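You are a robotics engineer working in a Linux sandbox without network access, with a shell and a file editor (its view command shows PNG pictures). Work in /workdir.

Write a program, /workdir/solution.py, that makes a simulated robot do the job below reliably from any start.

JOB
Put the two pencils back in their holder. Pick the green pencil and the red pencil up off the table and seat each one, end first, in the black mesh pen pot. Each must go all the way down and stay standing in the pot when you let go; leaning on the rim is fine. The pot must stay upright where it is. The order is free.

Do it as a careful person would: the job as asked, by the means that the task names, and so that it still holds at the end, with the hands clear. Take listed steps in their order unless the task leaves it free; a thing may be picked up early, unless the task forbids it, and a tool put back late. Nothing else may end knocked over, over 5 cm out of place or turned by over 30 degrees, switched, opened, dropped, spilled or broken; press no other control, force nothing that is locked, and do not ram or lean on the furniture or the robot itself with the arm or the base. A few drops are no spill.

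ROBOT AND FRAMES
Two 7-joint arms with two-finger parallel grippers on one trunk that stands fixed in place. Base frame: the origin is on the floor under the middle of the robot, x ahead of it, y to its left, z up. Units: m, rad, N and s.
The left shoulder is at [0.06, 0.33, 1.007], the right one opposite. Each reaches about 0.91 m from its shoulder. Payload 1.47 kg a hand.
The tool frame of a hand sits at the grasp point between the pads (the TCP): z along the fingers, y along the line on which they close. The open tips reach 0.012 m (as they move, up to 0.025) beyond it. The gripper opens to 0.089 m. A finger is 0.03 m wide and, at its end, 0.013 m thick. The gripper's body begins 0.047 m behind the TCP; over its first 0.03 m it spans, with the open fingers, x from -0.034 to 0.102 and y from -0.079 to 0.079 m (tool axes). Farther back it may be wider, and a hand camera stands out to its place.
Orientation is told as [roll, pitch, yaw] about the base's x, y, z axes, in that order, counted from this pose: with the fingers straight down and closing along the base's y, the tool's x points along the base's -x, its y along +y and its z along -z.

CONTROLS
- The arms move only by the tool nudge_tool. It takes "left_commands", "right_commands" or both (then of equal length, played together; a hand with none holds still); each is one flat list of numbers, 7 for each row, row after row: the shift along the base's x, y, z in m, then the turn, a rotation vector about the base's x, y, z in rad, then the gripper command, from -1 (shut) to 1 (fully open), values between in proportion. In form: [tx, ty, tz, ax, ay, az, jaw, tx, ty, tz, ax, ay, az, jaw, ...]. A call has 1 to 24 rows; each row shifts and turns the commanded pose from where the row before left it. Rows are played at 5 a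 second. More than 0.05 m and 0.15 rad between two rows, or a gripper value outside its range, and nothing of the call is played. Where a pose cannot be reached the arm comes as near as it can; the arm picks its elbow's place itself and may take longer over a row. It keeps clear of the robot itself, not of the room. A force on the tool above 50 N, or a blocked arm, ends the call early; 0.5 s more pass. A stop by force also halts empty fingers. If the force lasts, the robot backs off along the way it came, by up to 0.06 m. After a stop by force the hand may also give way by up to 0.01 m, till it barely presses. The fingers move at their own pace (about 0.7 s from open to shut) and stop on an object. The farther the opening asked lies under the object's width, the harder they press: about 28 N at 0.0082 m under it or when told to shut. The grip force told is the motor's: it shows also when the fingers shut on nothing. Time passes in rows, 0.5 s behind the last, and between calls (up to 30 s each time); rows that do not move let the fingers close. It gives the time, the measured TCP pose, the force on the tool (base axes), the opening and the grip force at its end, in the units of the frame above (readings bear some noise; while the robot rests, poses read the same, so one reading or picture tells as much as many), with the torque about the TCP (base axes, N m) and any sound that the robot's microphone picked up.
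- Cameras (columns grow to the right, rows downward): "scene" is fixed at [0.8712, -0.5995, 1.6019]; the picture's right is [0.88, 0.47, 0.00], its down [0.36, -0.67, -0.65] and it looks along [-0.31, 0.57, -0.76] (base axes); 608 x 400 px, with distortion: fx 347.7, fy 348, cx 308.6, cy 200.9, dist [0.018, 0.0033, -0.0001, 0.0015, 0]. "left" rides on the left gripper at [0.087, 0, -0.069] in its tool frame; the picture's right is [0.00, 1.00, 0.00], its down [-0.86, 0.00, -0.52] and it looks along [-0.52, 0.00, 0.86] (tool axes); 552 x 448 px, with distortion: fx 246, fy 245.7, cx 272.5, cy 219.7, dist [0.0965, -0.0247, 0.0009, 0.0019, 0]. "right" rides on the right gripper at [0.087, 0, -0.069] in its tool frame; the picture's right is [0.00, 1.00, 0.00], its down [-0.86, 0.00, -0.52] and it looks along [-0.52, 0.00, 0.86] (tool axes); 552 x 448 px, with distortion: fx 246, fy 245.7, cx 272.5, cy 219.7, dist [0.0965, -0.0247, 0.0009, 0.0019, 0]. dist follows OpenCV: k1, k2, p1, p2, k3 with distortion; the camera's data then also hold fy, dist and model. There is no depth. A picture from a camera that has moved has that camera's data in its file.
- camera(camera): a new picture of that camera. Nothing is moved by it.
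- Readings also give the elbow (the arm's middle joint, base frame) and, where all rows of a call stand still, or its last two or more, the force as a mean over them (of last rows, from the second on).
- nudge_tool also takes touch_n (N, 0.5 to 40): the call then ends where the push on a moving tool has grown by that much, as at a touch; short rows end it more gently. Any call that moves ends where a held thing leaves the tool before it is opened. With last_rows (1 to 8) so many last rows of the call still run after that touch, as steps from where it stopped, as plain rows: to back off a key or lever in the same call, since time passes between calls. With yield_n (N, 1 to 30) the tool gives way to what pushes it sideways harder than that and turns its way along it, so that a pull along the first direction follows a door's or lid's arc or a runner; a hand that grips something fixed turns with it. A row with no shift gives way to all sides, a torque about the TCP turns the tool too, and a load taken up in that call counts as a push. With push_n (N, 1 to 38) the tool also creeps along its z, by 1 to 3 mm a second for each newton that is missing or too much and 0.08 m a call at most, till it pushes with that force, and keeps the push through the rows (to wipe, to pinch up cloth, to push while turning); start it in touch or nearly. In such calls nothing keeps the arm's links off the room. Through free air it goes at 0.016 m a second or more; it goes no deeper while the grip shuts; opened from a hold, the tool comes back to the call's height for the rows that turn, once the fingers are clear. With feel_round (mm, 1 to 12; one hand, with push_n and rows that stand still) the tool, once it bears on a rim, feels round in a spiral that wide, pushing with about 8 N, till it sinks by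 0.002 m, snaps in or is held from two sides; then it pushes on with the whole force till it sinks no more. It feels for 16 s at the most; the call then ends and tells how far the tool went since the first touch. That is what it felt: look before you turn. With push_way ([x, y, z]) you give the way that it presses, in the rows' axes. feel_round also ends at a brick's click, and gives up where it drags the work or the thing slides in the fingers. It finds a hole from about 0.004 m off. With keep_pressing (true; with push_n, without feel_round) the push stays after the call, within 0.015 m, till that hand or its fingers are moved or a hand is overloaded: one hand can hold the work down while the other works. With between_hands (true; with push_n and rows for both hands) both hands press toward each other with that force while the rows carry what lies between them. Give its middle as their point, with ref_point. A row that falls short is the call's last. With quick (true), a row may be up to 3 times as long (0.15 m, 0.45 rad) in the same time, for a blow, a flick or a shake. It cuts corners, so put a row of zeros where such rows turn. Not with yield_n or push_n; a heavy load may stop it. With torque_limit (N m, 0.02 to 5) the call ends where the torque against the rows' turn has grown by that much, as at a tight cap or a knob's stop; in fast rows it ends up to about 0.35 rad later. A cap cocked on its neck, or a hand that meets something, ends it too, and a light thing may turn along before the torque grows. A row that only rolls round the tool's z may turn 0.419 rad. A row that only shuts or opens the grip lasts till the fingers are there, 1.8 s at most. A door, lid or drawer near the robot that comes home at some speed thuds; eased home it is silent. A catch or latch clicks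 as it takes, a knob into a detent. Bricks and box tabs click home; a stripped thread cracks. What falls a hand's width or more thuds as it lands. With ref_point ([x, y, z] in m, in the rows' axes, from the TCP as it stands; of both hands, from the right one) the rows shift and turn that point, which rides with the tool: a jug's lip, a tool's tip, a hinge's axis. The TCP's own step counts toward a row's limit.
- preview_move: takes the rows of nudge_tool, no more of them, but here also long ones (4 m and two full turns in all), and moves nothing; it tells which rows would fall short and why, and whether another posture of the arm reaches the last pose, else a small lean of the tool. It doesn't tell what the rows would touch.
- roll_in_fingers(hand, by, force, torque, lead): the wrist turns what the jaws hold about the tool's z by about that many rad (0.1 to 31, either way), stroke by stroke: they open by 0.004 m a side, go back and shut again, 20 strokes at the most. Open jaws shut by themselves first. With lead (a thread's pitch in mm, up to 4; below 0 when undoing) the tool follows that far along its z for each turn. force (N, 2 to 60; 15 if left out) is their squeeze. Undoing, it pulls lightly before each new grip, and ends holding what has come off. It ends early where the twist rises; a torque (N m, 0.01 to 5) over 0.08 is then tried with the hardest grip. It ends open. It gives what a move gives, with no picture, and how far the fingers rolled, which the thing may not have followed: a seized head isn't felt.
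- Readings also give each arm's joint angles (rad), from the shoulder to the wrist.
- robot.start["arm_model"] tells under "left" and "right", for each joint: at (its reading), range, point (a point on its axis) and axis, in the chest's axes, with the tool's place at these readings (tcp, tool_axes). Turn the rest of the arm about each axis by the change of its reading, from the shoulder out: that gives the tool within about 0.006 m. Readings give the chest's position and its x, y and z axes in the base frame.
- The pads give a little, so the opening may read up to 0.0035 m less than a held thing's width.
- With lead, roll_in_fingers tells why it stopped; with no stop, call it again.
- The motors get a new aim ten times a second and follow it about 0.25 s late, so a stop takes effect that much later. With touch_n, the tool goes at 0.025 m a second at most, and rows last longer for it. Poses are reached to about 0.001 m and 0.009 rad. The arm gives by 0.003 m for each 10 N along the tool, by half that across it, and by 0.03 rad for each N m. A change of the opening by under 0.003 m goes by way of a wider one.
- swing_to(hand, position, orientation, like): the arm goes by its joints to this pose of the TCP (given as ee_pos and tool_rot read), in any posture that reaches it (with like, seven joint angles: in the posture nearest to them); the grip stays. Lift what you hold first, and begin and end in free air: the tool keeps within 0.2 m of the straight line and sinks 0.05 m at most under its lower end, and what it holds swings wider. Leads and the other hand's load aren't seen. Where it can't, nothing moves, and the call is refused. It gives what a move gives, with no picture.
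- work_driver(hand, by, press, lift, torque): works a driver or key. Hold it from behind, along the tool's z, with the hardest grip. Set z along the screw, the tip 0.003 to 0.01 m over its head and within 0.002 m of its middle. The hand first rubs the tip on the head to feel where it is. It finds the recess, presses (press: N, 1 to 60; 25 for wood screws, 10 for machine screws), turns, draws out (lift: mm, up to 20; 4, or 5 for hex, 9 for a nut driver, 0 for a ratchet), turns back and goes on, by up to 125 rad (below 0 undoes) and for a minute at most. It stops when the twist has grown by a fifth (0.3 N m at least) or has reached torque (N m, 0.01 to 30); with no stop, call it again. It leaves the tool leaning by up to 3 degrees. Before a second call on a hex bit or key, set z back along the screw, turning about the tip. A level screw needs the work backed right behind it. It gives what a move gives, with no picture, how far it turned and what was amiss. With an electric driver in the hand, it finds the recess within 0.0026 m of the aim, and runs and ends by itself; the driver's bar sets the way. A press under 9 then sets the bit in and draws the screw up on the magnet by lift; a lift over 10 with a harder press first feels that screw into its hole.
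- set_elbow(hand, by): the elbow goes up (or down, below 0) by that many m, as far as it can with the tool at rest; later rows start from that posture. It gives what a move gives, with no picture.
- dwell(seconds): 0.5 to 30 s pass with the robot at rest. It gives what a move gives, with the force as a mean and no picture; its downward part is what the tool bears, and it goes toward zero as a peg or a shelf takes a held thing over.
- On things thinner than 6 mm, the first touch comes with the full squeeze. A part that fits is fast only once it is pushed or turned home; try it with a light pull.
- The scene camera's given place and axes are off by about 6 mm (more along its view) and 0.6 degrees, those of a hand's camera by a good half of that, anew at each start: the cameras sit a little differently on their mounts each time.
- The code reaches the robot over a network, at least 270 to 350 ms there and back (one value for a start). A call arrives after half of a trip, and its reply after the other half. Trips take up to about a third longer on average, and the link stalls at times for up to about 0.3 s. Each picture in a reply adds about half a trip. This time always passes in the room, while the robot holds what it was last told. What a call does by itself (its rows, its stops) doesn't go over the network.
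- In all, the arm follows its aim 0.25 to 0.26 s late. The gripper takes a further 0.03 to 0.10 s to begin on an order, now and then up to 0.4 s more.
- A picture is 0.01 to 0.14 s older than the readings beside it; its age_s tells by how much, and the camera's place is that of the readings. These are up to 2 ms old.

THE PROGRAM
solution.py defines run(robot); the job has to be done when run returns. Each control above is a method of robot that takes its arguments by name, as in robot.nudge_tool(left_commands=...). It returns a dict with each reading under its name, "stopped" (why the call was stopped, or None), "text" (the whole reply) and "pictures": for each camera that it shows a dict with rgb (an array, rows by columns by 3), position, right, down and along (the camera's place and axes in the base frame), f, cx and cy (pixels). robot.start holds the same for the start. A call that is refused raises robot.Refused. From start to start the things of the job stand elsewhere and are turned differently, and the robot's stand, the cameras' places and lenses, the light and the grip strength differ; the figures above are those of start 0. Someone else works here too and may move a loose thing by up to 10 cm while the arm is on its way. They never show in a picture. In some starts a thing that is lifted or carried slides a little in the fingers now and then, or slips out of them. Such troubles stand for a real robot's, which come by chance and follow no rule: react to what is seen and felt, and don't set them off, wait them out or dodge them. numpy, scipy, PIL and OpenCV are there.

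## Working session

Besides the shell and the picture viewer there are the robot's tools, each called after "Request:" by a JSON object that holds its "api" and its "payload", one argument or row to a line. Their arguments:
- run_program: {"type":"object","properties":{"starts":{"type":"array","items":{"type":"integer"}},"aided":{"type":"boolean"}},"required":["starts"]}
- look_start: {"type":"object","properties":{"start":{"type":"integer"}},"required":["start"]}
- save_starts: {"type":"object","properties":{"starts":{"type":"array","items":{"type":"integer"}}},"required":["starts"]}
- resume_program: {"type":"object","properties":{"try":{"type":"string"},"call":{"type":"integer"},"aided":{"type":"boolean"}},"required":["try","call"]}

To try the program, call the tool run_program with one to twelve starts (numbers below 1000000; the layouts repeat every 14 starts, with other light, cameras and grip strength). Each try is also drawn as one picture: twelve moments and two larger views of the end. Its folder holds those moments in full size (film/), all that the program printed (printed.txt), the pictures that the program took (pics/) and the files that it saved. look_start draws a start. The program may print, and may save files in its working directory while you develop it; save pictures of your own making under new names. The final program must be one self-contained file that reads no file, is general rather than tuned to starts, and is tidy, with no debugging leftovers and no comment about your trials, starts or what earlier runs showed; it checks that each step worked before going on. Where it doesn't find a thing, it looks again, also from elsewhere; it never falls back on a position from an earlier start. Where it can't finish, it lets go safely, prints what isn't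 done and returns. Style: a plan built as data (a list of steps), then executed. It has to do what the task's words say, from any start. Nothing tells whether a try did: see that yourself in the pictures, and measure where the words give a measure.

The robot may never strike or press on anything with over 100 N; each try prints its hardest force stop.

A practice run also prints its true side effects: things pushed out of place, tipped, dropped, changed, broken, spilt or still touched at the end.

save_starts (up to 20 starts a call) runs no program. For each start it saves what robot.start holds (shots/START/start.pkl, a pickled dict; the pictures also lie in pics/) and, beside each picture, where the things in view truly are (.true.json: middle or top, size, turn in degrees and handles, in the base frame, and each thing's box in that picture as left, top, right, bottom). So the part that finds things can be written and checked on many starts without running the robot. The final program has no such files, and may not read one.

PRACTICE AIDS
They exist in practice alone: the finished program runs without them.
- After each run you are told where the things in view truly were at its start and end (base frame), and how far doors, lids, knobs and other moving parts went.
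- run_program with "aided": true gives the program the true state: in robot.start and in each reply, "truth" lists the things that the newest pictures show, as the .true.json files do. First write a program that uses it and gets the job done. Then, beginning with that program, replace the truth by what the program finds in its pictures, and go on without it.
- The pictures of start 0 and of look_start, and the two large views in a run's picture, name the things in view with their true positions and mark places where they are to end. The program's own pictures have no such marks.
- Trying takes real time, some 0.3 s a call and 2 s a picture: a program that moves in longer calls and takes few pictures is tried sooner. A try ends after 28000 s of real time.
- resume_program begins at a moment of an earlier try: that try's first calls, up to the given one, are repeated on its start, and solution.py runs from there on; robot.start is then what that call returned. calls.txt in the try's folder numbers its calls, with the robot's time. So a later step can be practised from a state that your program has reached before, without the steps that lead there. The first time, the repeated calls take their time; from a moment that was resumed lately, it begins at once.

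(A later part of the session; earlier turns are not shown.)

```bash
cd /workdir/runs/002_start0; ls . pics film; cat calls.txt | cut -c1-200; grep -v '^left_\|^chest' printed.txt | cut -c1-900 | head -70; grep '^go' printed.txt | cut -c1-100
```

```text
.:
calls.txt
film
film.png
pics
printed.txt
solution.py

film:
00_0s.png
01_6s.png
02_11s.png
03_11s.png
04_17s.png
05_23s.png
06_29s.png
07_35s.png
08_45s.png
09_45s.png
10_46s.png
11_46s.png

pics:
000_left.json
000_left.png
000_right.json
000_right.png
000_scene.json
000_scene.png
004_right.json
004_right.png
030_right.json
030_right.png
033_left.json
033_left.png
034_scene.json
034_scene.png
1 0.2 s preview_move
2 0.5 s preview_move
3 3.3 s nudge_tool
4 3.6 s camera
5 5.4 s nudge_tool
6 6.8 s nudge_tool
7 11.1 s nudge_tool
8 12.7 s nudge_tool
9 14.1 s nudge_tool
10 16.8 s nudge_tool
11 17.8 s nudge_tool
12 19.2 s nudge_tool
13 21.8 s nudge_tool
14 22.8 s nudge_tool
15 24.2 s nudge_tool
16 26.9 s nudge_tool
17 27.9 s nudge_tool
18 29.3 s nudge_tool
19 31.8 s nudge_tool
20 33.4 s nudge_tool
21 34.8 s nudge_tool
22 37.6 s nudge_tool
23 39.1 s nudge_tool
24 39.4 s camera
25 44.7 s swing_to
26 45.0 s camera
27 45.5 s camera
[{'name': 'pencil', 'centre': [0.756, 0.19, 0.764], 'size': [0.172, 0.008, 0.008], 'yaw': -33.0, 'tilt': 0, 'foot_top_z': [0.76, 0.768]}, {'name': 'pen pot', 'centre': [0.689, 0.055, 0.809], 'size': [0.08, 0.08, 0.098], 'yaw': 91.0, 'tilt': 0, 'foot_top_z': [0.76, 0.858]}, {'name': 'pencil', 'centre': [0.815, -0.253, 0.764], 'size': [0.172, 0.008, 0.008], 'yaw': 40.0, 'tilt': 0, 'foot_top_z': [0.76, 0.768]}]
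{'stopped': None, 'text': 'right hand would fall short: row 2 (row 2: the arm is stretched; short by 0.149 m and 0.0 rad; no clear posture reaches the last pose from here)', 'right hand would fall short': 'row 2 (row 2: the arm is stretched; short by 0.149 m and 0.0 rad; no clear posture reaches the last pose from here)', 'truth': [{'name': 'pencil', 'centre': [0.756, 0.19, 0.764], 'size': [0.172, 0.008, 0.008], 'yaw': -33.0, 'tilt': 0, 'foot_top_z': [0.76, 0.768]}, {'name': 'pen pot', 'centre': [0.689, 0.055, 0.809], 'size': [0.08, 0.08, 0.098], 'yaw': 91.0, 'tilt': 0, 'foot_top_z': [0.76, 0.858]}, {'name': 'pencil', 'centre': [0.815, -0.253, 0.764], 'size': [0.172, 0.008, 0.008], 'yaw': 40.0, 'tilt': 0, 'foot_top_z': [0.76, 0.768]}], 'pictures': {}}
{'stopped': None, 'text': 'every row is in reach', 'every row is in reach': '', 'truth': [{'name': 'pencil', 'centre': [0.756, 0.19, 0.764], 'size': [0.172, 0.008, 0.008], 'yaw': -33.0, 'tilt': 0, 'foot_top_z': [0.76, 0.768]}, {'name': 'pen pot', 'centre': [0.689, 0.055, 0.809], 'size': [0.08, 0.08, 0.098], 'yaw': 91.0, 'tilt': 0, 'foot_top_z': [0.76, 0.858]}, {'name': 'pencil', 'centre': [0.815, -0.253, 0.764], 'size': [0.172, 0.008, 0.008], 'yaw': 40.0, 'tilt': 0, 'foot_top_z': [0.76, 0.768]}], 'pictures': {}}
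go right [ 0.68 -0.25  0.9 ] -> [0.6793, -0.2486, 0.8991] [0.0, 0.002, 0.0] None [-0.4, 1.0, 0.1] 0.0889 3.3 [] 4.41
time: 3.3
right_ee_pos: [0.6793, -0.2486, 0.8991]
right_tool_rot: [0.0, 0.002, 0.0]
right_force: [-0.4, 1.0, 0.1]
right_wrist_torque: [0.0, 0.01, -0.02]
right_finger_gap: 0.0889
right_finger_force: 0.1
right_joint angles: [2.651, -0.801, -2.211, 1.391, -0.646, 1.271, -2.66]
right_elbow: [0.2824, -0.4025, 1.1874]
right joints allow a turn about the tool's z of: [5.934, -0.524]
['stopped', 'text', 'time', 'left_ee_pos', 'left_tool_rot', 'left_force', 'left_wrist_torque', 'left_finger_gap', 'left_finger_force', 'left_joint angles', 'left_elbow', 'right_ee_pos', 'right_tool_rot', 'right_force', 'right_wrist_torque', 'right_finger_gap', 'right_finger_force', 'right_joint angles', 'right_elbow', "right joints allow a turn about the tool's z of", 'chest position', 'chest axes', 'truth', 'pictures']
taken
['stopped', 'text', 'taken', 'truth', 'pictures']
go right [ 0.68  -0.25   0.795] -> [0.6806, -0.2512, 0.7949] [0.0, 0.0, 0.0] None [0.6, -0.6, 0.1] 0.0889 5.4 [] 2.61
go right [ 0.68  -0.25   0.765] -> [0.6804, -0.2489, 0.7723] [0.0, 0.0, 0.0] stopped in row 18 (right hand): the force on the tool changed by as much as was asked; the commanded pose now lies on the row's line, as far along as the tool got [0.2, 0.0, 0.0] 0.0889 11.1 [] 5.8
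time: 11.1
right_ee_pos: [0.6804, -0.2489, 0.7723]
right_tool_rot: [0.0, 0.0, 0.0]
right_force: [0.2, 0.0, 0.0]
right_wrist_torque: [0.01, 0.03, -0.01]
right_finger_gap: 0.0889
right_finger_force: 0.1
right_joint angles: [2.672, -0.976, -2.3, 1.478, -0.792, 1.051, -2.583]
right_elbow: [0.3118, -0.4134, 1.1428]
right joints allow a turn about the tool's z of: [5.934, -0.524]
stopped in row 18 (right hand): the force on the tool changed by as much as was asked; the commanded pose now lies on the row's line, as far along as the tool got
go right [ 0.68  -0.25   0.795] -> [0.6804, -0.2505, 0.7947] [0.0, 0.0, 0.0] None [-0.5, 0.3, -0.4] 0.044 12.7 [] 2.88
go right [ 0.68  -0.25   0.765] -> [0.6801, -0.2509, 0.7835] [0.0, 0.002, 0.0] stopped in row 10 (right hand): the force on the tool changed by as much as was asked; the commanded pose now lies on the row's line, as far along as the tool got [-0.2, 0.1, 1.3] 0.044 16.8 [] 3.56
time: 16.8
right_ee_pos: [0.6801, -0.2509, 0.7835]
right_tool_rot: [0.0, 0.002, 0.0]
right_force: [-0.2, 0.1, 1.3]
right_wrist_torque: [0.0, 0.0, -0.02]
right_finger_gap: 0.044
right_finger_force: 0.3
right_joint angles: [2.656, -0.965, -2.276, 1.477, -0.791, 1.075, -2.588]
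right_elbow: [0.3099, -0.4145, 1.1456]
right joints allow a turn about the tool's z of: [5.934, -0.524]
stopped in row 10 (right hand): the force on the tool changed by as much as was asked; the commanded pose now lies on the row's line, as far along as the tool got
go right [ 0.68  -0.25   0.795] -> [0.6799, -0.2498, 0.7945] [0.0, -0.002, 0.0] None [-0.1, 0.2, 0.6] 0.0312 17.8 [] 2.17
go right [ 0.68  -0.25   0.765] -> [0.6799, -0.249, 0.7849] [0.0, -0.003, 0.0] stopped in row 9 (right hand): the force on the tool changed by as much as was asked; the commanded pose now lies on the row's line, as far along as the tool got [0.3, -0.3, 0.3] 0.0312 21.8 [] 3.29
time: 21.8
right_ee_pos: [0.6799, -0.249, 0.7849]
right_tool_rot: [0.0, -0.003, 0.0]
right_force: [0.3, -0.3, 0.3]
right_wrist_torque: [0.01, -0.02, -0.01]
right_finger_gap: 0.0312
right_finger_force: 0.0
right_joint angles: [2.651, -0.965, -2.267, 1.482, -0.799, 1.075, -2.58]
right_elbow: [0.3054, -0.4197, 1.1456]
right joints allow a turn about the tool's z of: [5.934, -0.524]
stopped in row 9 (right hand): the force on the tool changed by as much as was asked; the commanded pose now lies on the row's line, as far along as the tool got
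go right [ 0.68  -0.25   0.795] -> [0.6802, -0.2504, 0.7952] [0.0, -0.003, 0.0] None [0.3, 0.2, -0.8] 0.0181 22.8 [] 1.17
go right [ 0.68  -0.25   0.765] -> [0.6797, -0.2502, 0.7853] [0.0, -0.002, 0.0] stopped in row 9 (right hand): the force on the tool changed by as much as was asked; the commanded pose now lies on the row's line, as far along as the tool got [-0.2, -0.2, 0.7] 0.0181 26.9 [] 3.33
time: 26.9
right_ee_pos: [0.6797, -0.2502, 0.7853]
right_tool_rot: [0.0, -0.002, 0.0]
right_force: [-0.2, -0.2, 0.7]
right_wrist_torque: [0.0, 0.01, 0.0]
right_finger_gap: 0.0181
right_finger_force: 0.1
right_joint angles: [2.646, -0.967, -2.258, 1.482, -0.806, 1.079, -2.578]
right_elbow: [0.3073, -0.4193, 1.143]
right joints allow a turn about the tool's z of: [5.934, -0.524]
stopped in row 9 (right hand): the force on the tool changed by as much as was asked; the commanded pose now lies on the row's line, as far along as the tool got
go right [ 0.68  -0.25   0.795] -> [0.6801, -0.2501, 0.7945] [-0.002, 0.002, 0.0] None [-0.4, 0.1, 0.6] 0.0083 27.9 [] 1.42
go right [ 0.68 -0.25  0.9 ] -> [0.6793, -0.2486, 0.8991] [0.0, 0.002, 0.0] None [-0.4, 1.0, 0.1] 0.
go right [ 0.68  -0.25   0.795] -> [0.6806, -0.2512, 0.7949] [0.0, 0.0, 0.0] None [0.6, -0.6, 0.1] 0
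go right [ 0.68  -0.25   0.765] -> [0.6804, -0.2489, 0.7723] [0.0, 0.0, 0.0] stopped in row 18 (righ
go right [ 0.68  -0.25   0.795] -> [0.6804, -0.2505, 0.7947] [0.0, 0.0, 0.0] None [-0.5, 0.3, -0.4] 
go right [ 0.68  -0.25   0.765] -> [0.6801, -0.2509, 0.7835] [0.0, 0.002, 0.0] stopped in row 10 (ri
go right [ 0.68  -0.25   0.795] -> [0.6799, -0.2498, 0.7945] [0.0, -0.002, 0.0] None [-0.1, 0.2, 0.6
go right [ 0.68  -0.25   0.765] -> [0.6799, -0.249, 0.7849] [0.0, -0.003, 0.0] stopped in row 9 (rig
go right [ 0.68  -0.25   0.795] -> [0.6802, -0.2504, 0.7952] [0.0, -0.003, 0.0] None [0.3, 0.2, -0.8
go right [ 0.68  -0.25   0.765] -> [0.6797, -0.2502, 0.7853] [0.0, -0.002, 0.0] stopped in row 9 (ri
go right [ 0.68  -0.25   0.795] -> [0.6801, -0.2501, 0.7945] [-0.002, 0.002, 0.0] None [-0.4, 0.1, 0
go right [ 0.68  -0.25   0.765] -> [0.6809, -0.2498, 0.7851] [-0.003, 0.004, 0.0] stopped in row 9 (
go right [ 0.68  -0.25   0.795] -> [0.6787, -0.2504, 0.795] [0.0, -0.004, 0.0] None [0.1, -0.1, 0.9]
go right [ 0.68  -0.25   0.765] -> [0.6798, -0.2503, 0.7845] [0.0, -0.004, 0.0] stopped in row 10 (r
go right [ 0.68 -0.25  0.9 ] -> [0.6797, -0.2498, 0.9007] [0.005, 0.002, -0.001] None [0.3, 0.1, -0.
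```

View /workdir/runs/002_start0/film.png

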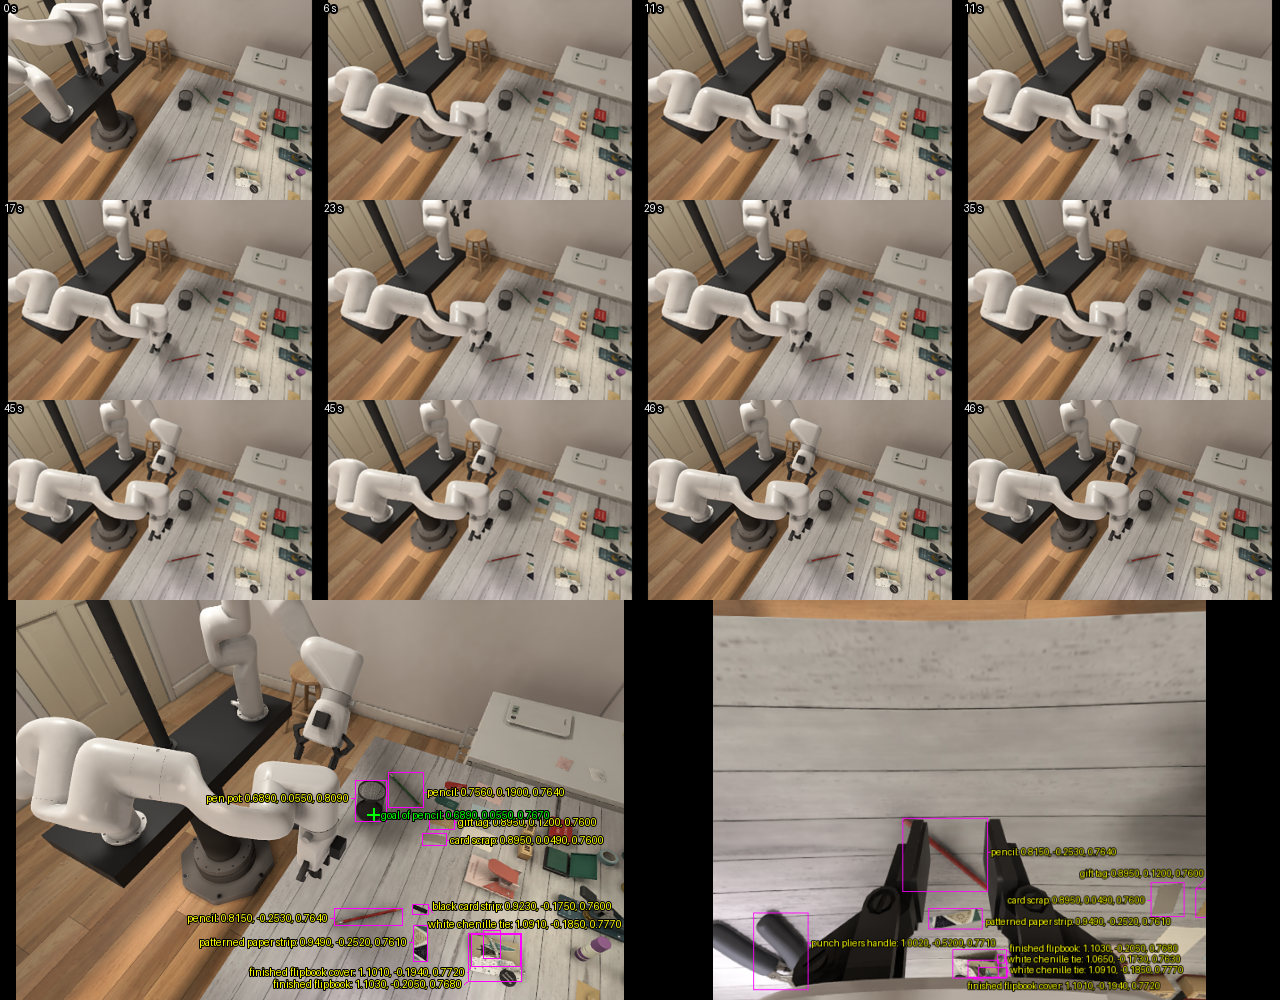

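```bash
cd /workdir/runs/002_start0/pics; python3 -c "
import cv2,numpy as np
a=[cv2.imread(f) for f in ['004_right.png','033_left.png']]
b=cv2.imread('033_left.png')
c=cv2.imread('034_scene.png')[40:300,250:430]
c=cv2.resize(c,None,fx=448/260,fy=448/260,interpolation=cv2.INTER_CUBIC)
cv2.imwrite('/workdir/m0.png',np.hstack(a+[c]))"; cat 033_left.json
```

```text
{"position": [0.5502, 0.0797, 0.9669], "right": [1.0, 0.0014, -0.0011], "down": [0.0013, -0.235, 0.972], "along": [0.0012, -0.972, -0.235], "f": 246.0, "cx": 272.5, "cy": 219.7, "fy": 245.7, "dist": [0.0965, -0.0247, 0.0009, 0.0019, 0], "model": "radial", "age_s": 0.043}
```

View /workdir/m0.png

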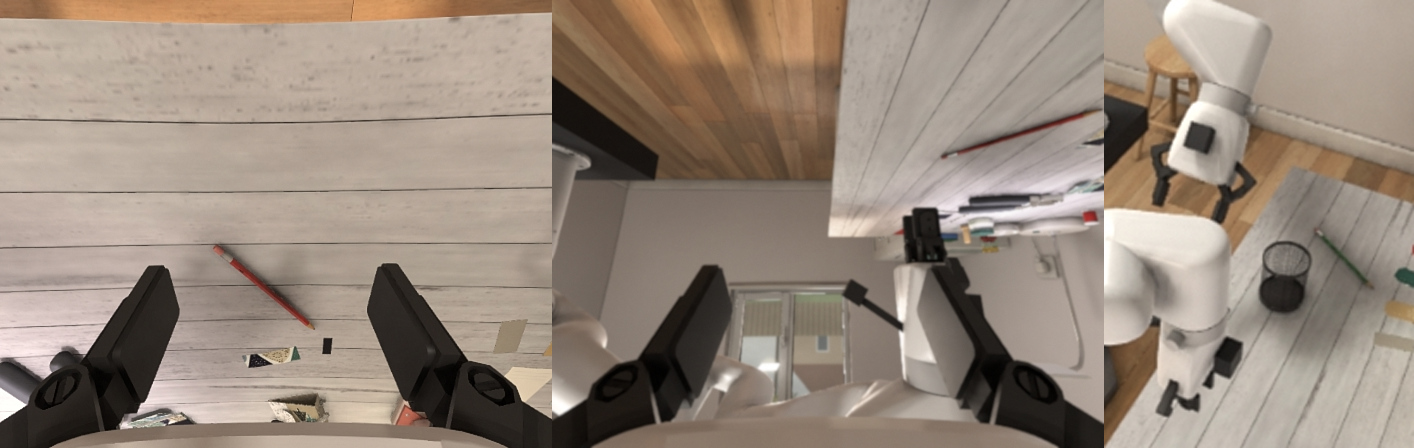

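```bash
cd /workdir; cat > dev/common.py <<'EOF'
import json, pickle, numpy as np, cv2
np.set_printoptions(precision=4,suppress=True,linewidth=160)
def loadpic(path):
    p=json.load(open(path[:-4]+'.json'))
    for k in ('position','right','down','along','dist'): p[k]=np.array(p[k],float)
    p['rgb']=cv2.imread(path)[:,:,::-1].copy()
    return p
def start(i): return pickle.load(open(f'/workdir/shots/{i}/start.pkl','rb'))
def truth(i):
    t={}
    for c in ('scene','left','right'):
        for o in json.load(open(f'/workdir/shots/{i}/pics/000_{c}.true.json'))['things']:
            t[(o['name'],tuple(o['centre']))]=o
    return list(t.values())
def proj(p,X):
    X=np.asarray(X,float); d=X-p['position']
    z=d@p['along']; x=d@p['right']/z; y=d@p['down']/z
    k1,k2,p1,p2,k3=p['dist']; r2=x*x+y*y; f=1+r2*(k1+r2*(k2+r2*k3))
    return np.stack([p['f']*(x*f+2*p1*x*y+p2*(r2+2*x*x))+p['cx'],p['fy']*(y*f+p1*(r2+2*y*y)+2*p2*x*y)+p['cy']],-1)
def ray(p,uv):
    K=np.array([[p['f'],0,p['cx']],[0,p['fy'],p['cy']],[0,0,1]])
    n=cv2.undistortPoints(np.array(uv,float).reshape(-1,1,2),K,np.array(p['dist'],float)).reshape(-1,2)
    return n[:,:1]*p['right']+n[:,1:]*p['down']+p['along']
def hit(p,uv,ax,val):
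    r=ray(p,uv); return p['position']+r*((val-p['position'][ax])/r[:,ax])[:,None]
def tri(ps,uvs):
    A=np.zeros((3,3));b=np.zeros(3)
    for p,uv in zip(ps,uvs):
        r=ray(p,uv)[0]; r/=np.linalg.norm(r); M=np.eye(3)-np.outer(r,r); A+=M; b+=M@p['position']
    return np.linalg.solve(A,b)
EOF
cd dev; python3 -c "
from common import *
p=loadpic('../runs/002_start0/pics/033_left.png')
tcp=np.array([0.68,-0.2493,0.9008])
for name,uv in dict(cam_a=(291,290),cam_b=(302,279),cam_c=(316,290),cam_d=(305,304),stalk=(350,328),box1=(403,260),box2=(414,290),box3=(430,297),box4=(434,320),body=(344,268),fing=(364,208),fing2=(386,208)).items():
    X=hit(p,uv,1,-0.2493)[0]-tcp; print(name,'tool x %.3f z %.3f'%(-X[0],-X[2]))
s=loadpic('../runs/002_start0/pics/000_scene.png'); l=loadpic('../runs/002_start0/pics/000_left.png')
print('table corner',hit(s,(358,137),2,0.76),hit(l,(377,219),2,0.76))
im=cv2.resize(s['rgb'][70:230,420:608,::-1],None,fx=4,fy=4,interpolation=cv2.INTER_CUBIC)
im2=cv2.resize(l['rgb'][190:448,320:552,::-1],None,fx=640/258,fy=640/258,interpolation=cv2.INTER_CUBIC)
cv2.imwrite('../m0.png',np.hstack([im,im2]))
"
```

```text
cam_a tool x 0.106 z -0.079
cam_b tool x 0.091 z -0.065
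cam_c tool x 0.074 z -0.079
cam_d tool x 0.089 z -0.095
stalk tool x 0.035 z -0.122
box1 tool x -0.039 z -0.040
box2 tool x -0.047 z -0.076
box3 tool x -0.064 z -0.084
box4 tool x -0.064 z -0.110
body tool x 0.037 z -0.051
fing tool x 0.004 z 0.030
fing2 tool x -0.025 z 0.030
table corner [[0.5448 0.4073 0.76  ]] [[0.5577 0.3911 0.76  ]]
```

View /workdir/m0.png

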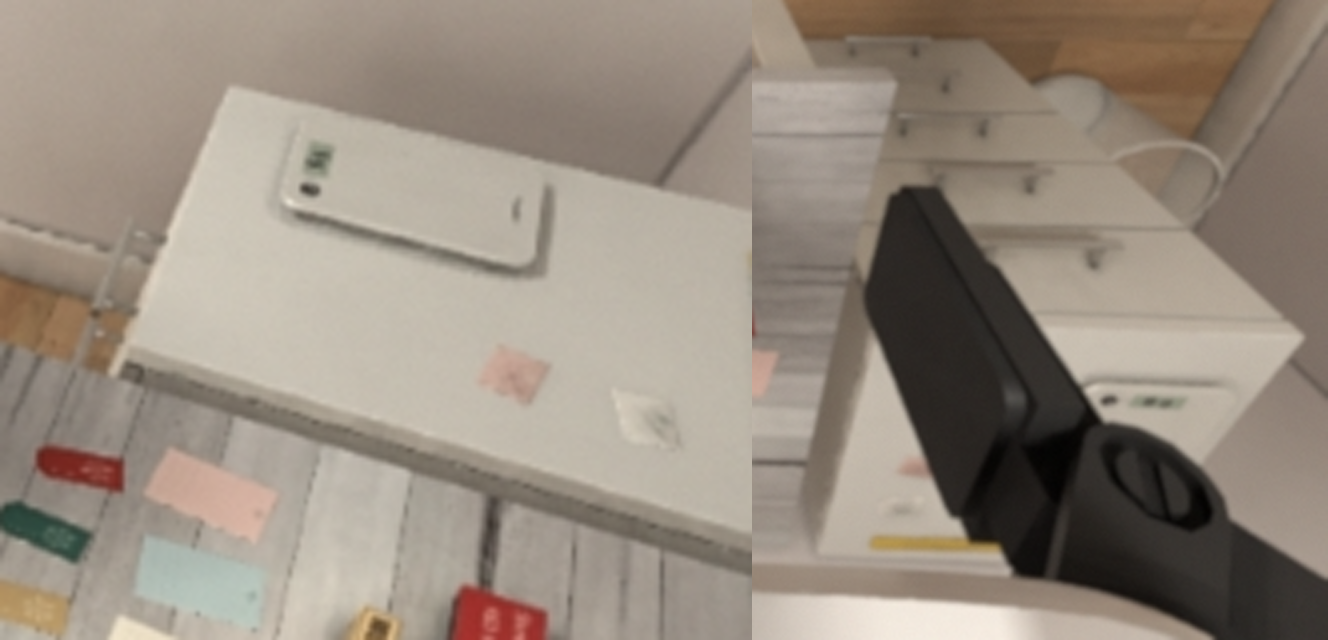

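```bash
cd /workdir/dev; python3 -c "
from common import *
s=loadpic('../runs/002_start0/pics/000_scene.png'); l=loadpic('../runs/002_start0/pics/000_left.png')
k=640/258
print('cab far-left front corner',tri([s,l],[(420+231/4,70+88/4),(320+(1302-752)/k,190+336/k)]))
X=tri([s,l],[(420+516/4,70+374/4),(320+(915-752)/k,190+466/k)]);print('pink',X)
print('cab near corner',hit(s,(420+130/4,70+350/4),2,X[2]))
# rectified views
ims=[]
for i in range(14):
    p=start(i)['pictures']['scene']
    xs=np.arange(0.35,1.15,0.0025); ys=np.arange(0.65,-0.75,-0.0025)
    G=np.stack(np.broadcast_arrays(xs[::-1,None],ys[None,:],0.764),-1)
    uv=proj(p,G).astype(np.float32)
    im=cv2.remap(p['rgb'][:,:,::-1].copy(),uv[...,0],uv[...,1],cv2.INTER_CUBIC)
    for x in np.arange(0.4,1.15,0.1): cv2.putText(im,'%.1f'%x,(0,int((1.15-x)/0.0025)),0,0.35,(0,255,255))
    for y in np.arange(-0.6,0.65,0.2): cv2.putText(im,'|%.1f'%y,(int((0.65-y)/0.0025),315),0,0.35,(0,255,255))
    cv2.putText(im,str(i),(30,20),0,0.7,(0,255,255),2)
    ims.append(im)
ims.append(ims[0]*0)
cv2.imwrite('../m0.png',np.vstack([np.hstack(ims[j:j+3]) for j in range(0,15,3)]))
"
```

```text
cab far-left front corner [0.8809 0.8792 0.7797]
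pink [1.1737 0.5415 0.7784]
cab near corner [[0.8851 0.4357 0.7784]]
```

View /workdir/m0.png

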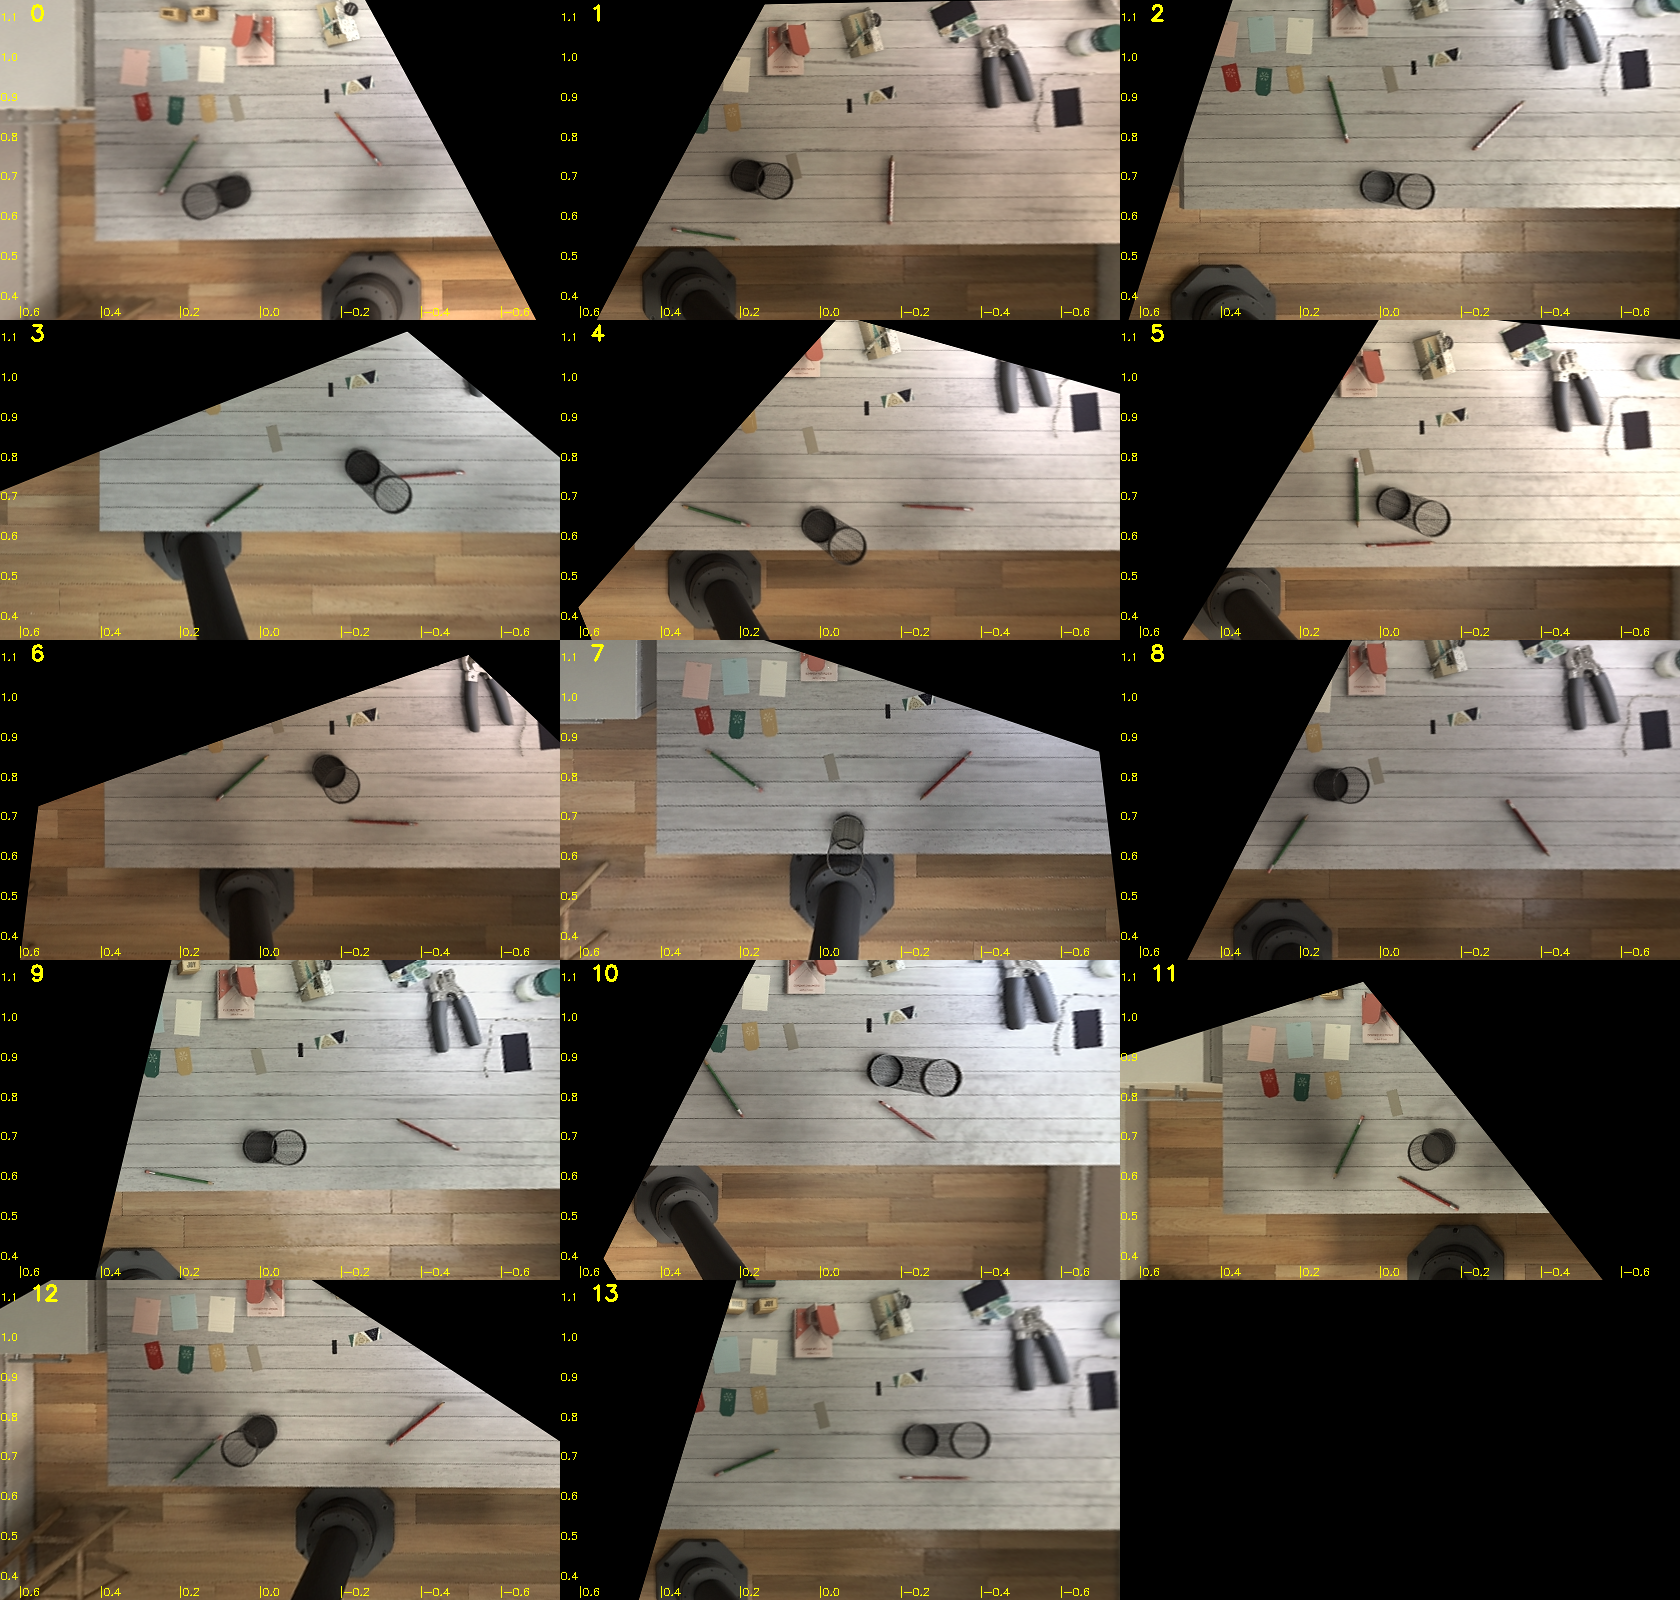

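```bash
cd /workdir/dev; python3 -c "
from common import *
rows=[]
for i in range(20):
    s=start(i); T=[o for o in json.load(open(f'/workdir/shots/{i}/pics/000_scene.true.json'))['things'] if o['name']=='pencil']
    row=[]
    for o in T:
        a=np.radians(o['yaw']); u=np.array([np.cos(a),np.sin(a),0]); v=np.array([-u[1],u[0],0])
        for c in ('scene','left' if o is T[0] else 'right'):
            p=s['pictures'][c]
            G=np.array(o['centre'])+np.arange(-0.12,0.12,0.0008)[None,:,None]*u+np.arange(-0.028,0.028,0.0008)[:,None,None]*v
            uv=proj(p,G).astype(np.float32)
            row.append(cv2.remap(p['rgb'][:,:,::-1].copy(),uv[...,0],uv[...,1],cv2.INTER_CUBIC))
    rows.append(np.hstack(row))
cv2.imwrite('../m0.png',np.vstack(rows))
"
```

```text
(no output)
```

View /workdir/m0.png

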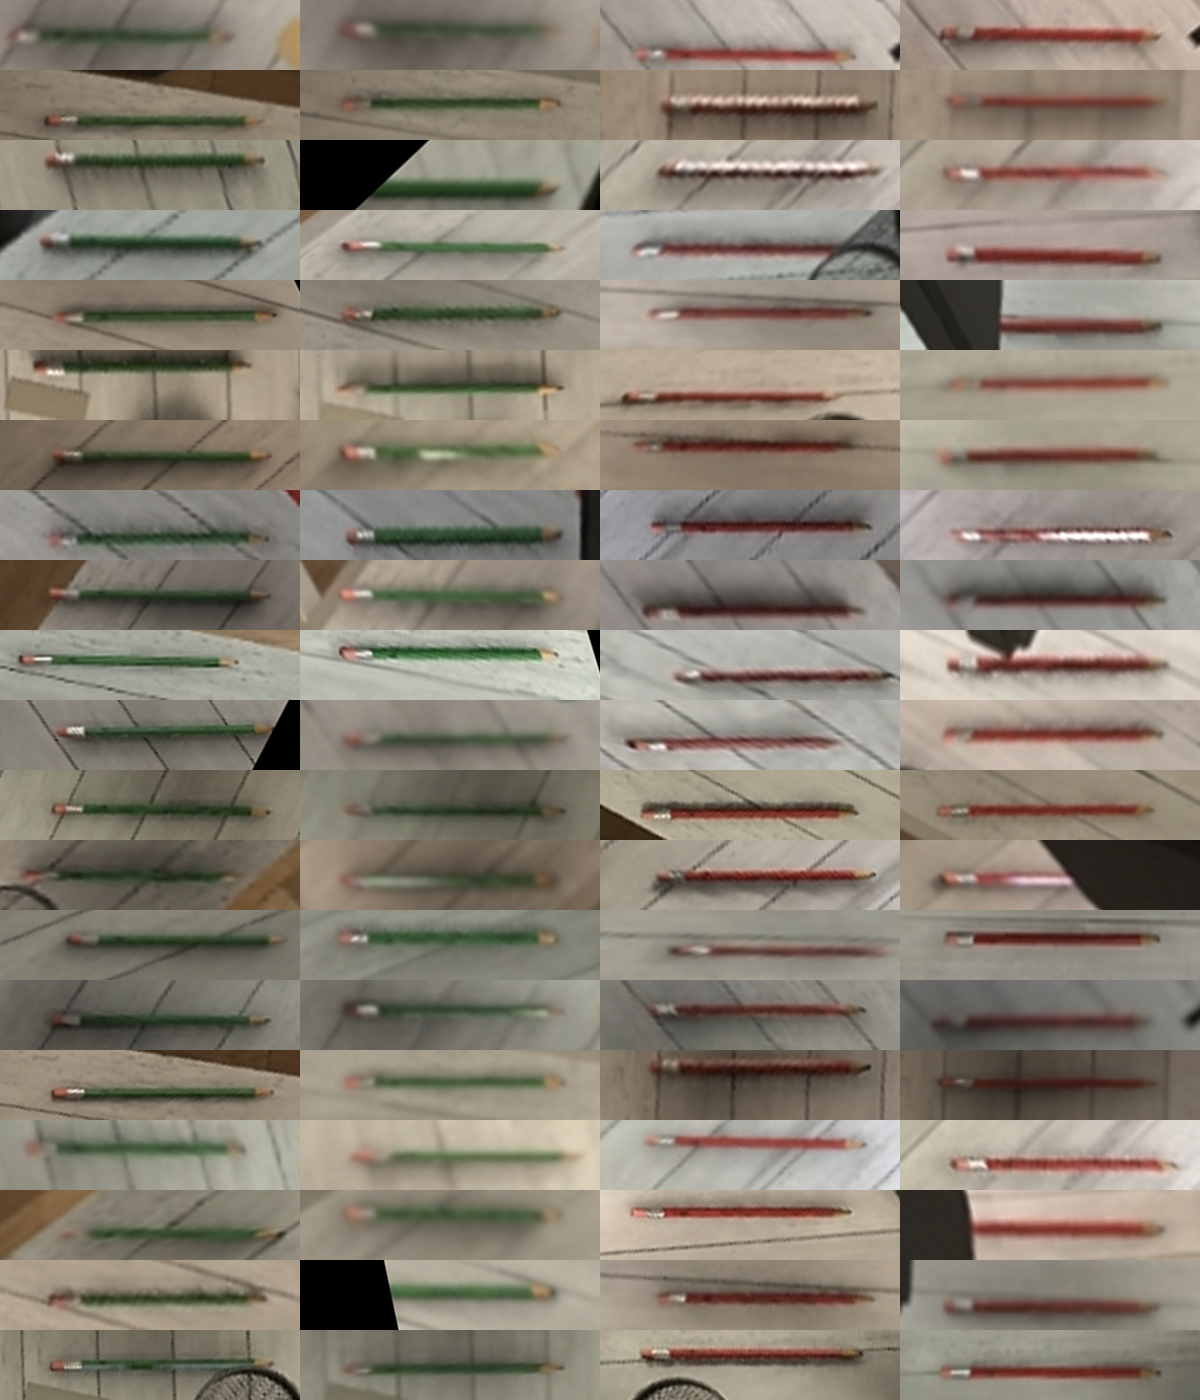

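```bash
cd /workdir/dev; cat > a_geo.py <<'EOF'
"""Put the green and the red pencil back in the pen pot, end first."""
import itertools
from dataclasses import dataclass, field, replace

import cv2
import numpy as np
from scipy.spatial.transform import Rotation

# The things of the job (m).
TABLE_Z = 0.76
PENCIL_LENGTH, PENCIL_RADIUS, PAINT_LENGTH = 0.172, 0.004, 0.136
POT_RADIUS, POT_HEIGHT, POT_FLOOR = 0.04, 0.098, 0.003

# The hands (m).
HANDS = ("left", "right")
FULL_GAP, PICK_GAP = 0.089, 0.028
TIP_REACH, FINGER_HALF = 0.025, 0.015
CAMERA_PLACE = np.array([0.087, 0.0, -0.069])
CAMERA_PITCH = np.arctan2(0.52, 0.86)
DOWN_AXES = np.diag([-1.0, 1.0, -1.0])
UP = np.array([0.0, 0.0, 1.0])


# ---------------------------------------------------------------- geometry

def unit(v):
    return v / np.linalg.norm(v, axis=-1, keepdims=True)


def level(angle):
    return np.array([np.cos(angle), np.sin(angle), 0.0])


def bearing(v):
    return np.arctan2(v[1], v[0])


def frame(axes, origin):
    """A 4x4 pose, or a stack of them."""
    pose = np.zeros(np.shape(axes)[:-2] + (4, 4))
    pose[..., :3, :3], pose[..., :3, 3], pose[..., 3, 3] = axes, origin, 1.0
    return pose


def shifted(pose, shift):
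    return frame(pose[:3, :3], pose[:3, 3] + shift)


def carried(pose, points):
    """Points of a pose's own frame in the outer frame."""
    return np.asarray(points) @ np.swapaxes(pose[..., :3, :3], -1, -2) + pose[..., None, :3, 3]


def turn_between(a, b):
    """The rotation vector, in base axes, that takes pose a to pose b."""
    return Rotation.from_matrix(b[..., :3, :3] @ np.swapaxes(a[..., :3, :3], -1, -2)).as_rotvec()


def densify(poses, stride, turn):
    """The way through the poses in steps of at most stride (m) and turn (rad)."""
    way = [poses[0]]
    for a, b in zip(poses, poses[1:]):
        shift, spin = b[:3, 3] - a[:3, 3], turn_between(a, b)
        count = int(max(np.linalg.norm(shift) / stride, np.linalg.norm(spin) / turn)) + 1
        for share in np.arange(1, count + 1) / count:
            axes = Rotation.from_rotvec(share * spin).as_matrix() @ a[:3, :3]
            way.append(frame(axes, a[:3, 3] + share * shift))
    return np.array(way)


@dataclass
class Stick:
    """A pencil's axis, from the end that will be on top to the end that goes in first."""
    top: np.ndarray
    foot: np.ndarray

    @classmethod
    def around(cls, middle, way):
        return cls(middle - way * PENCIL_LENGTH / 2, middle + way * PENCIL_LENGTH / 2)

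    @property
    def middle(self):
        return (self.top + self.foot) / 2

    @property
    def way(self):
        return unit(self.foot - self.top)

    def points(self, count=12):
        return np.linspace(self.top, self.foot, count)

    def moved(self, pose):
        return Stick(*carried(pose, [self.top, self.foot]))

    def pointing(self, way):
        return self if self.way @ way >= 0 else Stick(self.foot, self.top)

    def distance_to(self, other):
        other = other.pointing(self.way)
        return max(np.linalg.norm(self.top - other.top), np.linalg.norm(self.foot - other.foot))


# ---------------------------------------------------------------- the robot's body

def hand_balls(gap):
    """Balls (x, y, z, radius) in the tool frame that fill the hand: (fingers, all the rest)."""
    def chain(a, b, count):
        return list(np.linspace(a, b, count))

    fingers, rest = [], []
    for side in (-1, 1):
        for x in (-0.008, 0.008):
            fingers += chain((x, side * (gap / 2 + 0.006), 0.018, 0.008),
                             (x, side * (gap / 2 + 0.012), -0.018, 0.012), 4)
        rest += chain((0, side * (gap / 2 + 0.018), -0.038, 0.02), (0, side * 0.035, -0.085, 0.022), 3)
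        rest += chain((0, side * 0.018, -0.088, 0.038), (0, side * 0.018, -0.15, 0.038), 3)
    rest += [(-0.038, 0, -0.095, 0.03), (0.09, 0, -0.08, 0.022), (0.06, 0, -0.105, 0.012)]
    rest += chain((0, 0, -0.18, 0.05), (0, 0, -0.25, 0.055), 3)
    return np.array(fingers), np.array(rest)


def placed(balls, poses):
    centres = carried(poses, balls[:, :3])
    return np.concatenate([centres, np.broadcast_to(balls[:, 3:], centres.shape[:-1] + (1,))], -1)


def gap_between(balls, others):
    """The least gap between each set of balls and one other set."""
    apart = np.linalg.norm(balls[..., :, None, :3] - others[:, :3], axis=-1)
    return (apart - balls[..., :, None, 3] - others[:, 3]).min((-1, -2))


class Arm:
    """Kinematics of one arm; every method works on stacks of postures."""
    ELBOW, ROLL = 3, 6
    STRETCHED = 2.55

    def __init__(self, start, hand):
        model = start["arm_model"][hand]
        chest = frame(Rotation.from_matrix(np.transpose(start["chest axes"])).as_matrix(),
                      start["chest position"])
        self.at = np.array(model["at"])
        self.low, self.high = (np.array(model["range"]) + [0.06, -0.06]).T
        self.high[self.ELBOW] = self.STRETCHED
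        self.points = carried(chest, model["point"])
        self.axes = unit(np.array(model["axis"]) @ chest[:3, :3].T)
        self.tool = chest @ frame(Rotation.from_matrix(np.transpose(model["tool_axes"])).as_matrix(),
                                  model["tcp"])
        self.shoulder = self.points[0]

    def chain(self, joints):
        """The joints' points and axes and the tool's pose."""
        link = np.broadcast_to(np.eye(4), (len(joints), 4, 4))
        points, axes = [], []
        for point, axis, angle in zip(self.points, self.axes, (joints - self.at).T):
            points.append(link[:, :3, :3] @ point + link[:, :3, 3])
            axes.append(link[:, :3, :3] @ axis)
            turn = Rotation.from_rotvec(angle[:, None] * axis).as_matrix()
            link = link @ frame(turn, point - turn @ point)
        return np.stack(points, 1), np.stack(axes, 1), link @ self.tool

    def solve(self, goals, seeds, rounds=30, wrap=False):
        """The postures near the seeds that reach the goals, and which of them do."""
        joints = np.array(seeds, float)
        for _ in range(rounds):
            points, axes, tool = self.chain(joints)
            miss = np.hstack([goals[:, :3, 3] - tool[:, :3, 3], 0.25 * turn_between(tool, goals)])
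            slopes = np.concatenate([np.cross(axes, tool[:, None, :3, 3] - points), 0.25 * axes], 2)
            damping = 1e-5 + 0.1 * (miss ** 2).sum(1)[:, None, None]
            weights = np.linalg.solve(slopes.transpose(0, 2, 1) @ slopes + damping * np.eye(6), miss[..., None])
            joints += np.clip((slopes @ weights)[..., 0], -0.3, 0.3)
            if wrap:
                joints[:, self.ROLL] = (joints[:, self.ROLL] + np.pi) % (2 * np.pi) - np.pi
            limited = self.ROLL if wrap else 7
            joints[:, :limited] = np.clip(joints, self.low, self.high)[:, :limited]
        inside = np.all((joints >= self.low) & (joints <= self.high), 1)
        return joints, inside & (np.linalg.norm(miss, axis=1) < 0.001)

    def postures(self, goals):
        """Elbow-up postures for the goals, and which goals are reached."""
        out = goals[:, :3, 3] - 0.2 * goals[:, :3, 2] - self.shoulder
        seeds = np.tile([0.0, 0.4, 0.0, 1.4, 0.0, 0.8, 0.0], (len(goals), 1))
        seeds[:, 0] = self.axes[0, 2] * np.arctan2(out[:, 1], out[:, 0])
        _, axes, tool = self.chain(seeds)
        spin = Rotation.from_matrix(goals[:, :3, :3] @ tool[:, :3, :3].transpose(0, 2, 1)).as_quat()
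        seeds[:, self.ROLL] = 2 * np.arctan2((spin[:, :3] * axes[:, self.ROLL]).sum(1), spin[:, 3])
        return self.solve(goals, seeds, rounds=40, wrap=True)

    def strain(self, joints):
        """A cost that grows as the arm nears full stretch or a joint's limit."""
        room = np.minimum(joints - self.low, self.high - joints)
        return (np.clip(0.5 - room, 0, None) ** 2).sum(-1) * 6 + 0.15 * np.abs(joints[..., 4])

    def balls(self, joints, gap):
        """Balls that fill the arm and its hand, the fingers first."""
        points, _, tool = self.chain(joints)
        links = np.concatenate([np.linspace(points[:, 1], points[:, 3], 5, axis=1),
                                np.linspace(points[:, 3], points[:, 5], 6, axis=1)[:, 1:]], 1)
        radii = np.broadcast_to(np.array([0.08] * 7 + [0.06] * 3)[:, None], links.shape[:2] + (1,))
        return np.concatenate([placed(np.vstack(hand_balls(gap)), tool), np.concatenate([links, radii], 2)], 1)
EOF
cat > t_kin.py <<'EOF'
from common import *
exec(open('a_geo.py').read())
import time
s=start(0)
R=Arm(s,'right');L=Arm(s,'left')
print(R.chain(np.array([[2.651, -0.801, -2.211, 1.391, -0.646, 1.271, -2.66]]))[2])
print(L.chain(np.array([[0.644, 0.265, -0.234, 1.862, 1.028, 0.935, 1.388]]))[2])
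g=np.array([frame(DOWN_AXES,[x,-0.33,0.785]) for x in np.arange(0.5,0.82,0.02)])
t=time.time();q,ok=R.postures(g);print(time.time()-t)
for a,b,c in zip(g,q,ok):print(a[0,3].round(2),b,c)
EOF
python3 t_kin.py
```

```text
[[[-1.     -0.0002 -0.0027  0.6788]
  [-0.0002  1.      0.0002 -0.2483]
  [ 0.0027  0.0002 -1.      0.8984]
  [ 0.      0.      0.      1.    ]]]
[[[ 0.0006  1.      0.0018  0.5499]
  [ 0.7052  0.0008 -0.7091 -0.03  ]
  [-0.7091  0.0017 -0.7052  0.9801]
  [ 0.      0.      0.      1.    ]]]
0.05917644500732422
0.5 [ 0.0001  0.225   0.0001  2.3563 -0.0002  0.5601 -3.1414] False
0.52 [ 0.0001  0.2761  0.0001  2.2801 -0.0002  0.5852 -3.1414] False
0.54 [ 0.0001  0.3271  0.0001  2.2018 -0.0002  0.6125 -3.1414] False
0.56 [ 0.0001  0.3785  0.0001  2.1211 -0.0002  0.6418 -3.1414] False
0.58 [ 0.0001  0.4306  0.      2.0375 -0.0002  0.6733 -3.1414] False
0.6 [ 0.0001  0.4838  0.      1.9505 -0.0002  0.7071 -3.1415] False
0.62 [ 0.0001  0.5385  0.      1.8596 -0.0001  0.7434 -3.1415] False
0.64 [ 0.0002  0.5952  0.      1.7638 -0.0001  0.7824 -3.1415] False
0.66 [ 0.0002  0.6546 -0.      1.662  -0.0001  0.8248 -3.1415] False
0.68 [ 0.0002  0.7177 -0.      1.5526 -0.0001  0.8711 -3.1415] False
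0.7 [ 0.0002  0.7858 -0.      1.4331 -0.0001  0.9225 -3.1415] False
0.72 [ 0.0002  0.8611 -0.0001  1.2995 -0.0001  0.9808 -3.1415] False
0.74 [ 0.0002  0.9478 -0.0001  1.1441 -0.0001  1.0495 -3.1415] False
0.76 [ 0.0002  1.0558 -0.0001  0.9487 -0.      1.1369 -3.1415] False
0.78 [ 0.0002  1.232  -0.0002  0.6264  0.0001  1.283  -3.1415] False
0.8 [ 0.001   1.331  -0.0035  0.4462  0.0034  1.3386  3.1409] False
```

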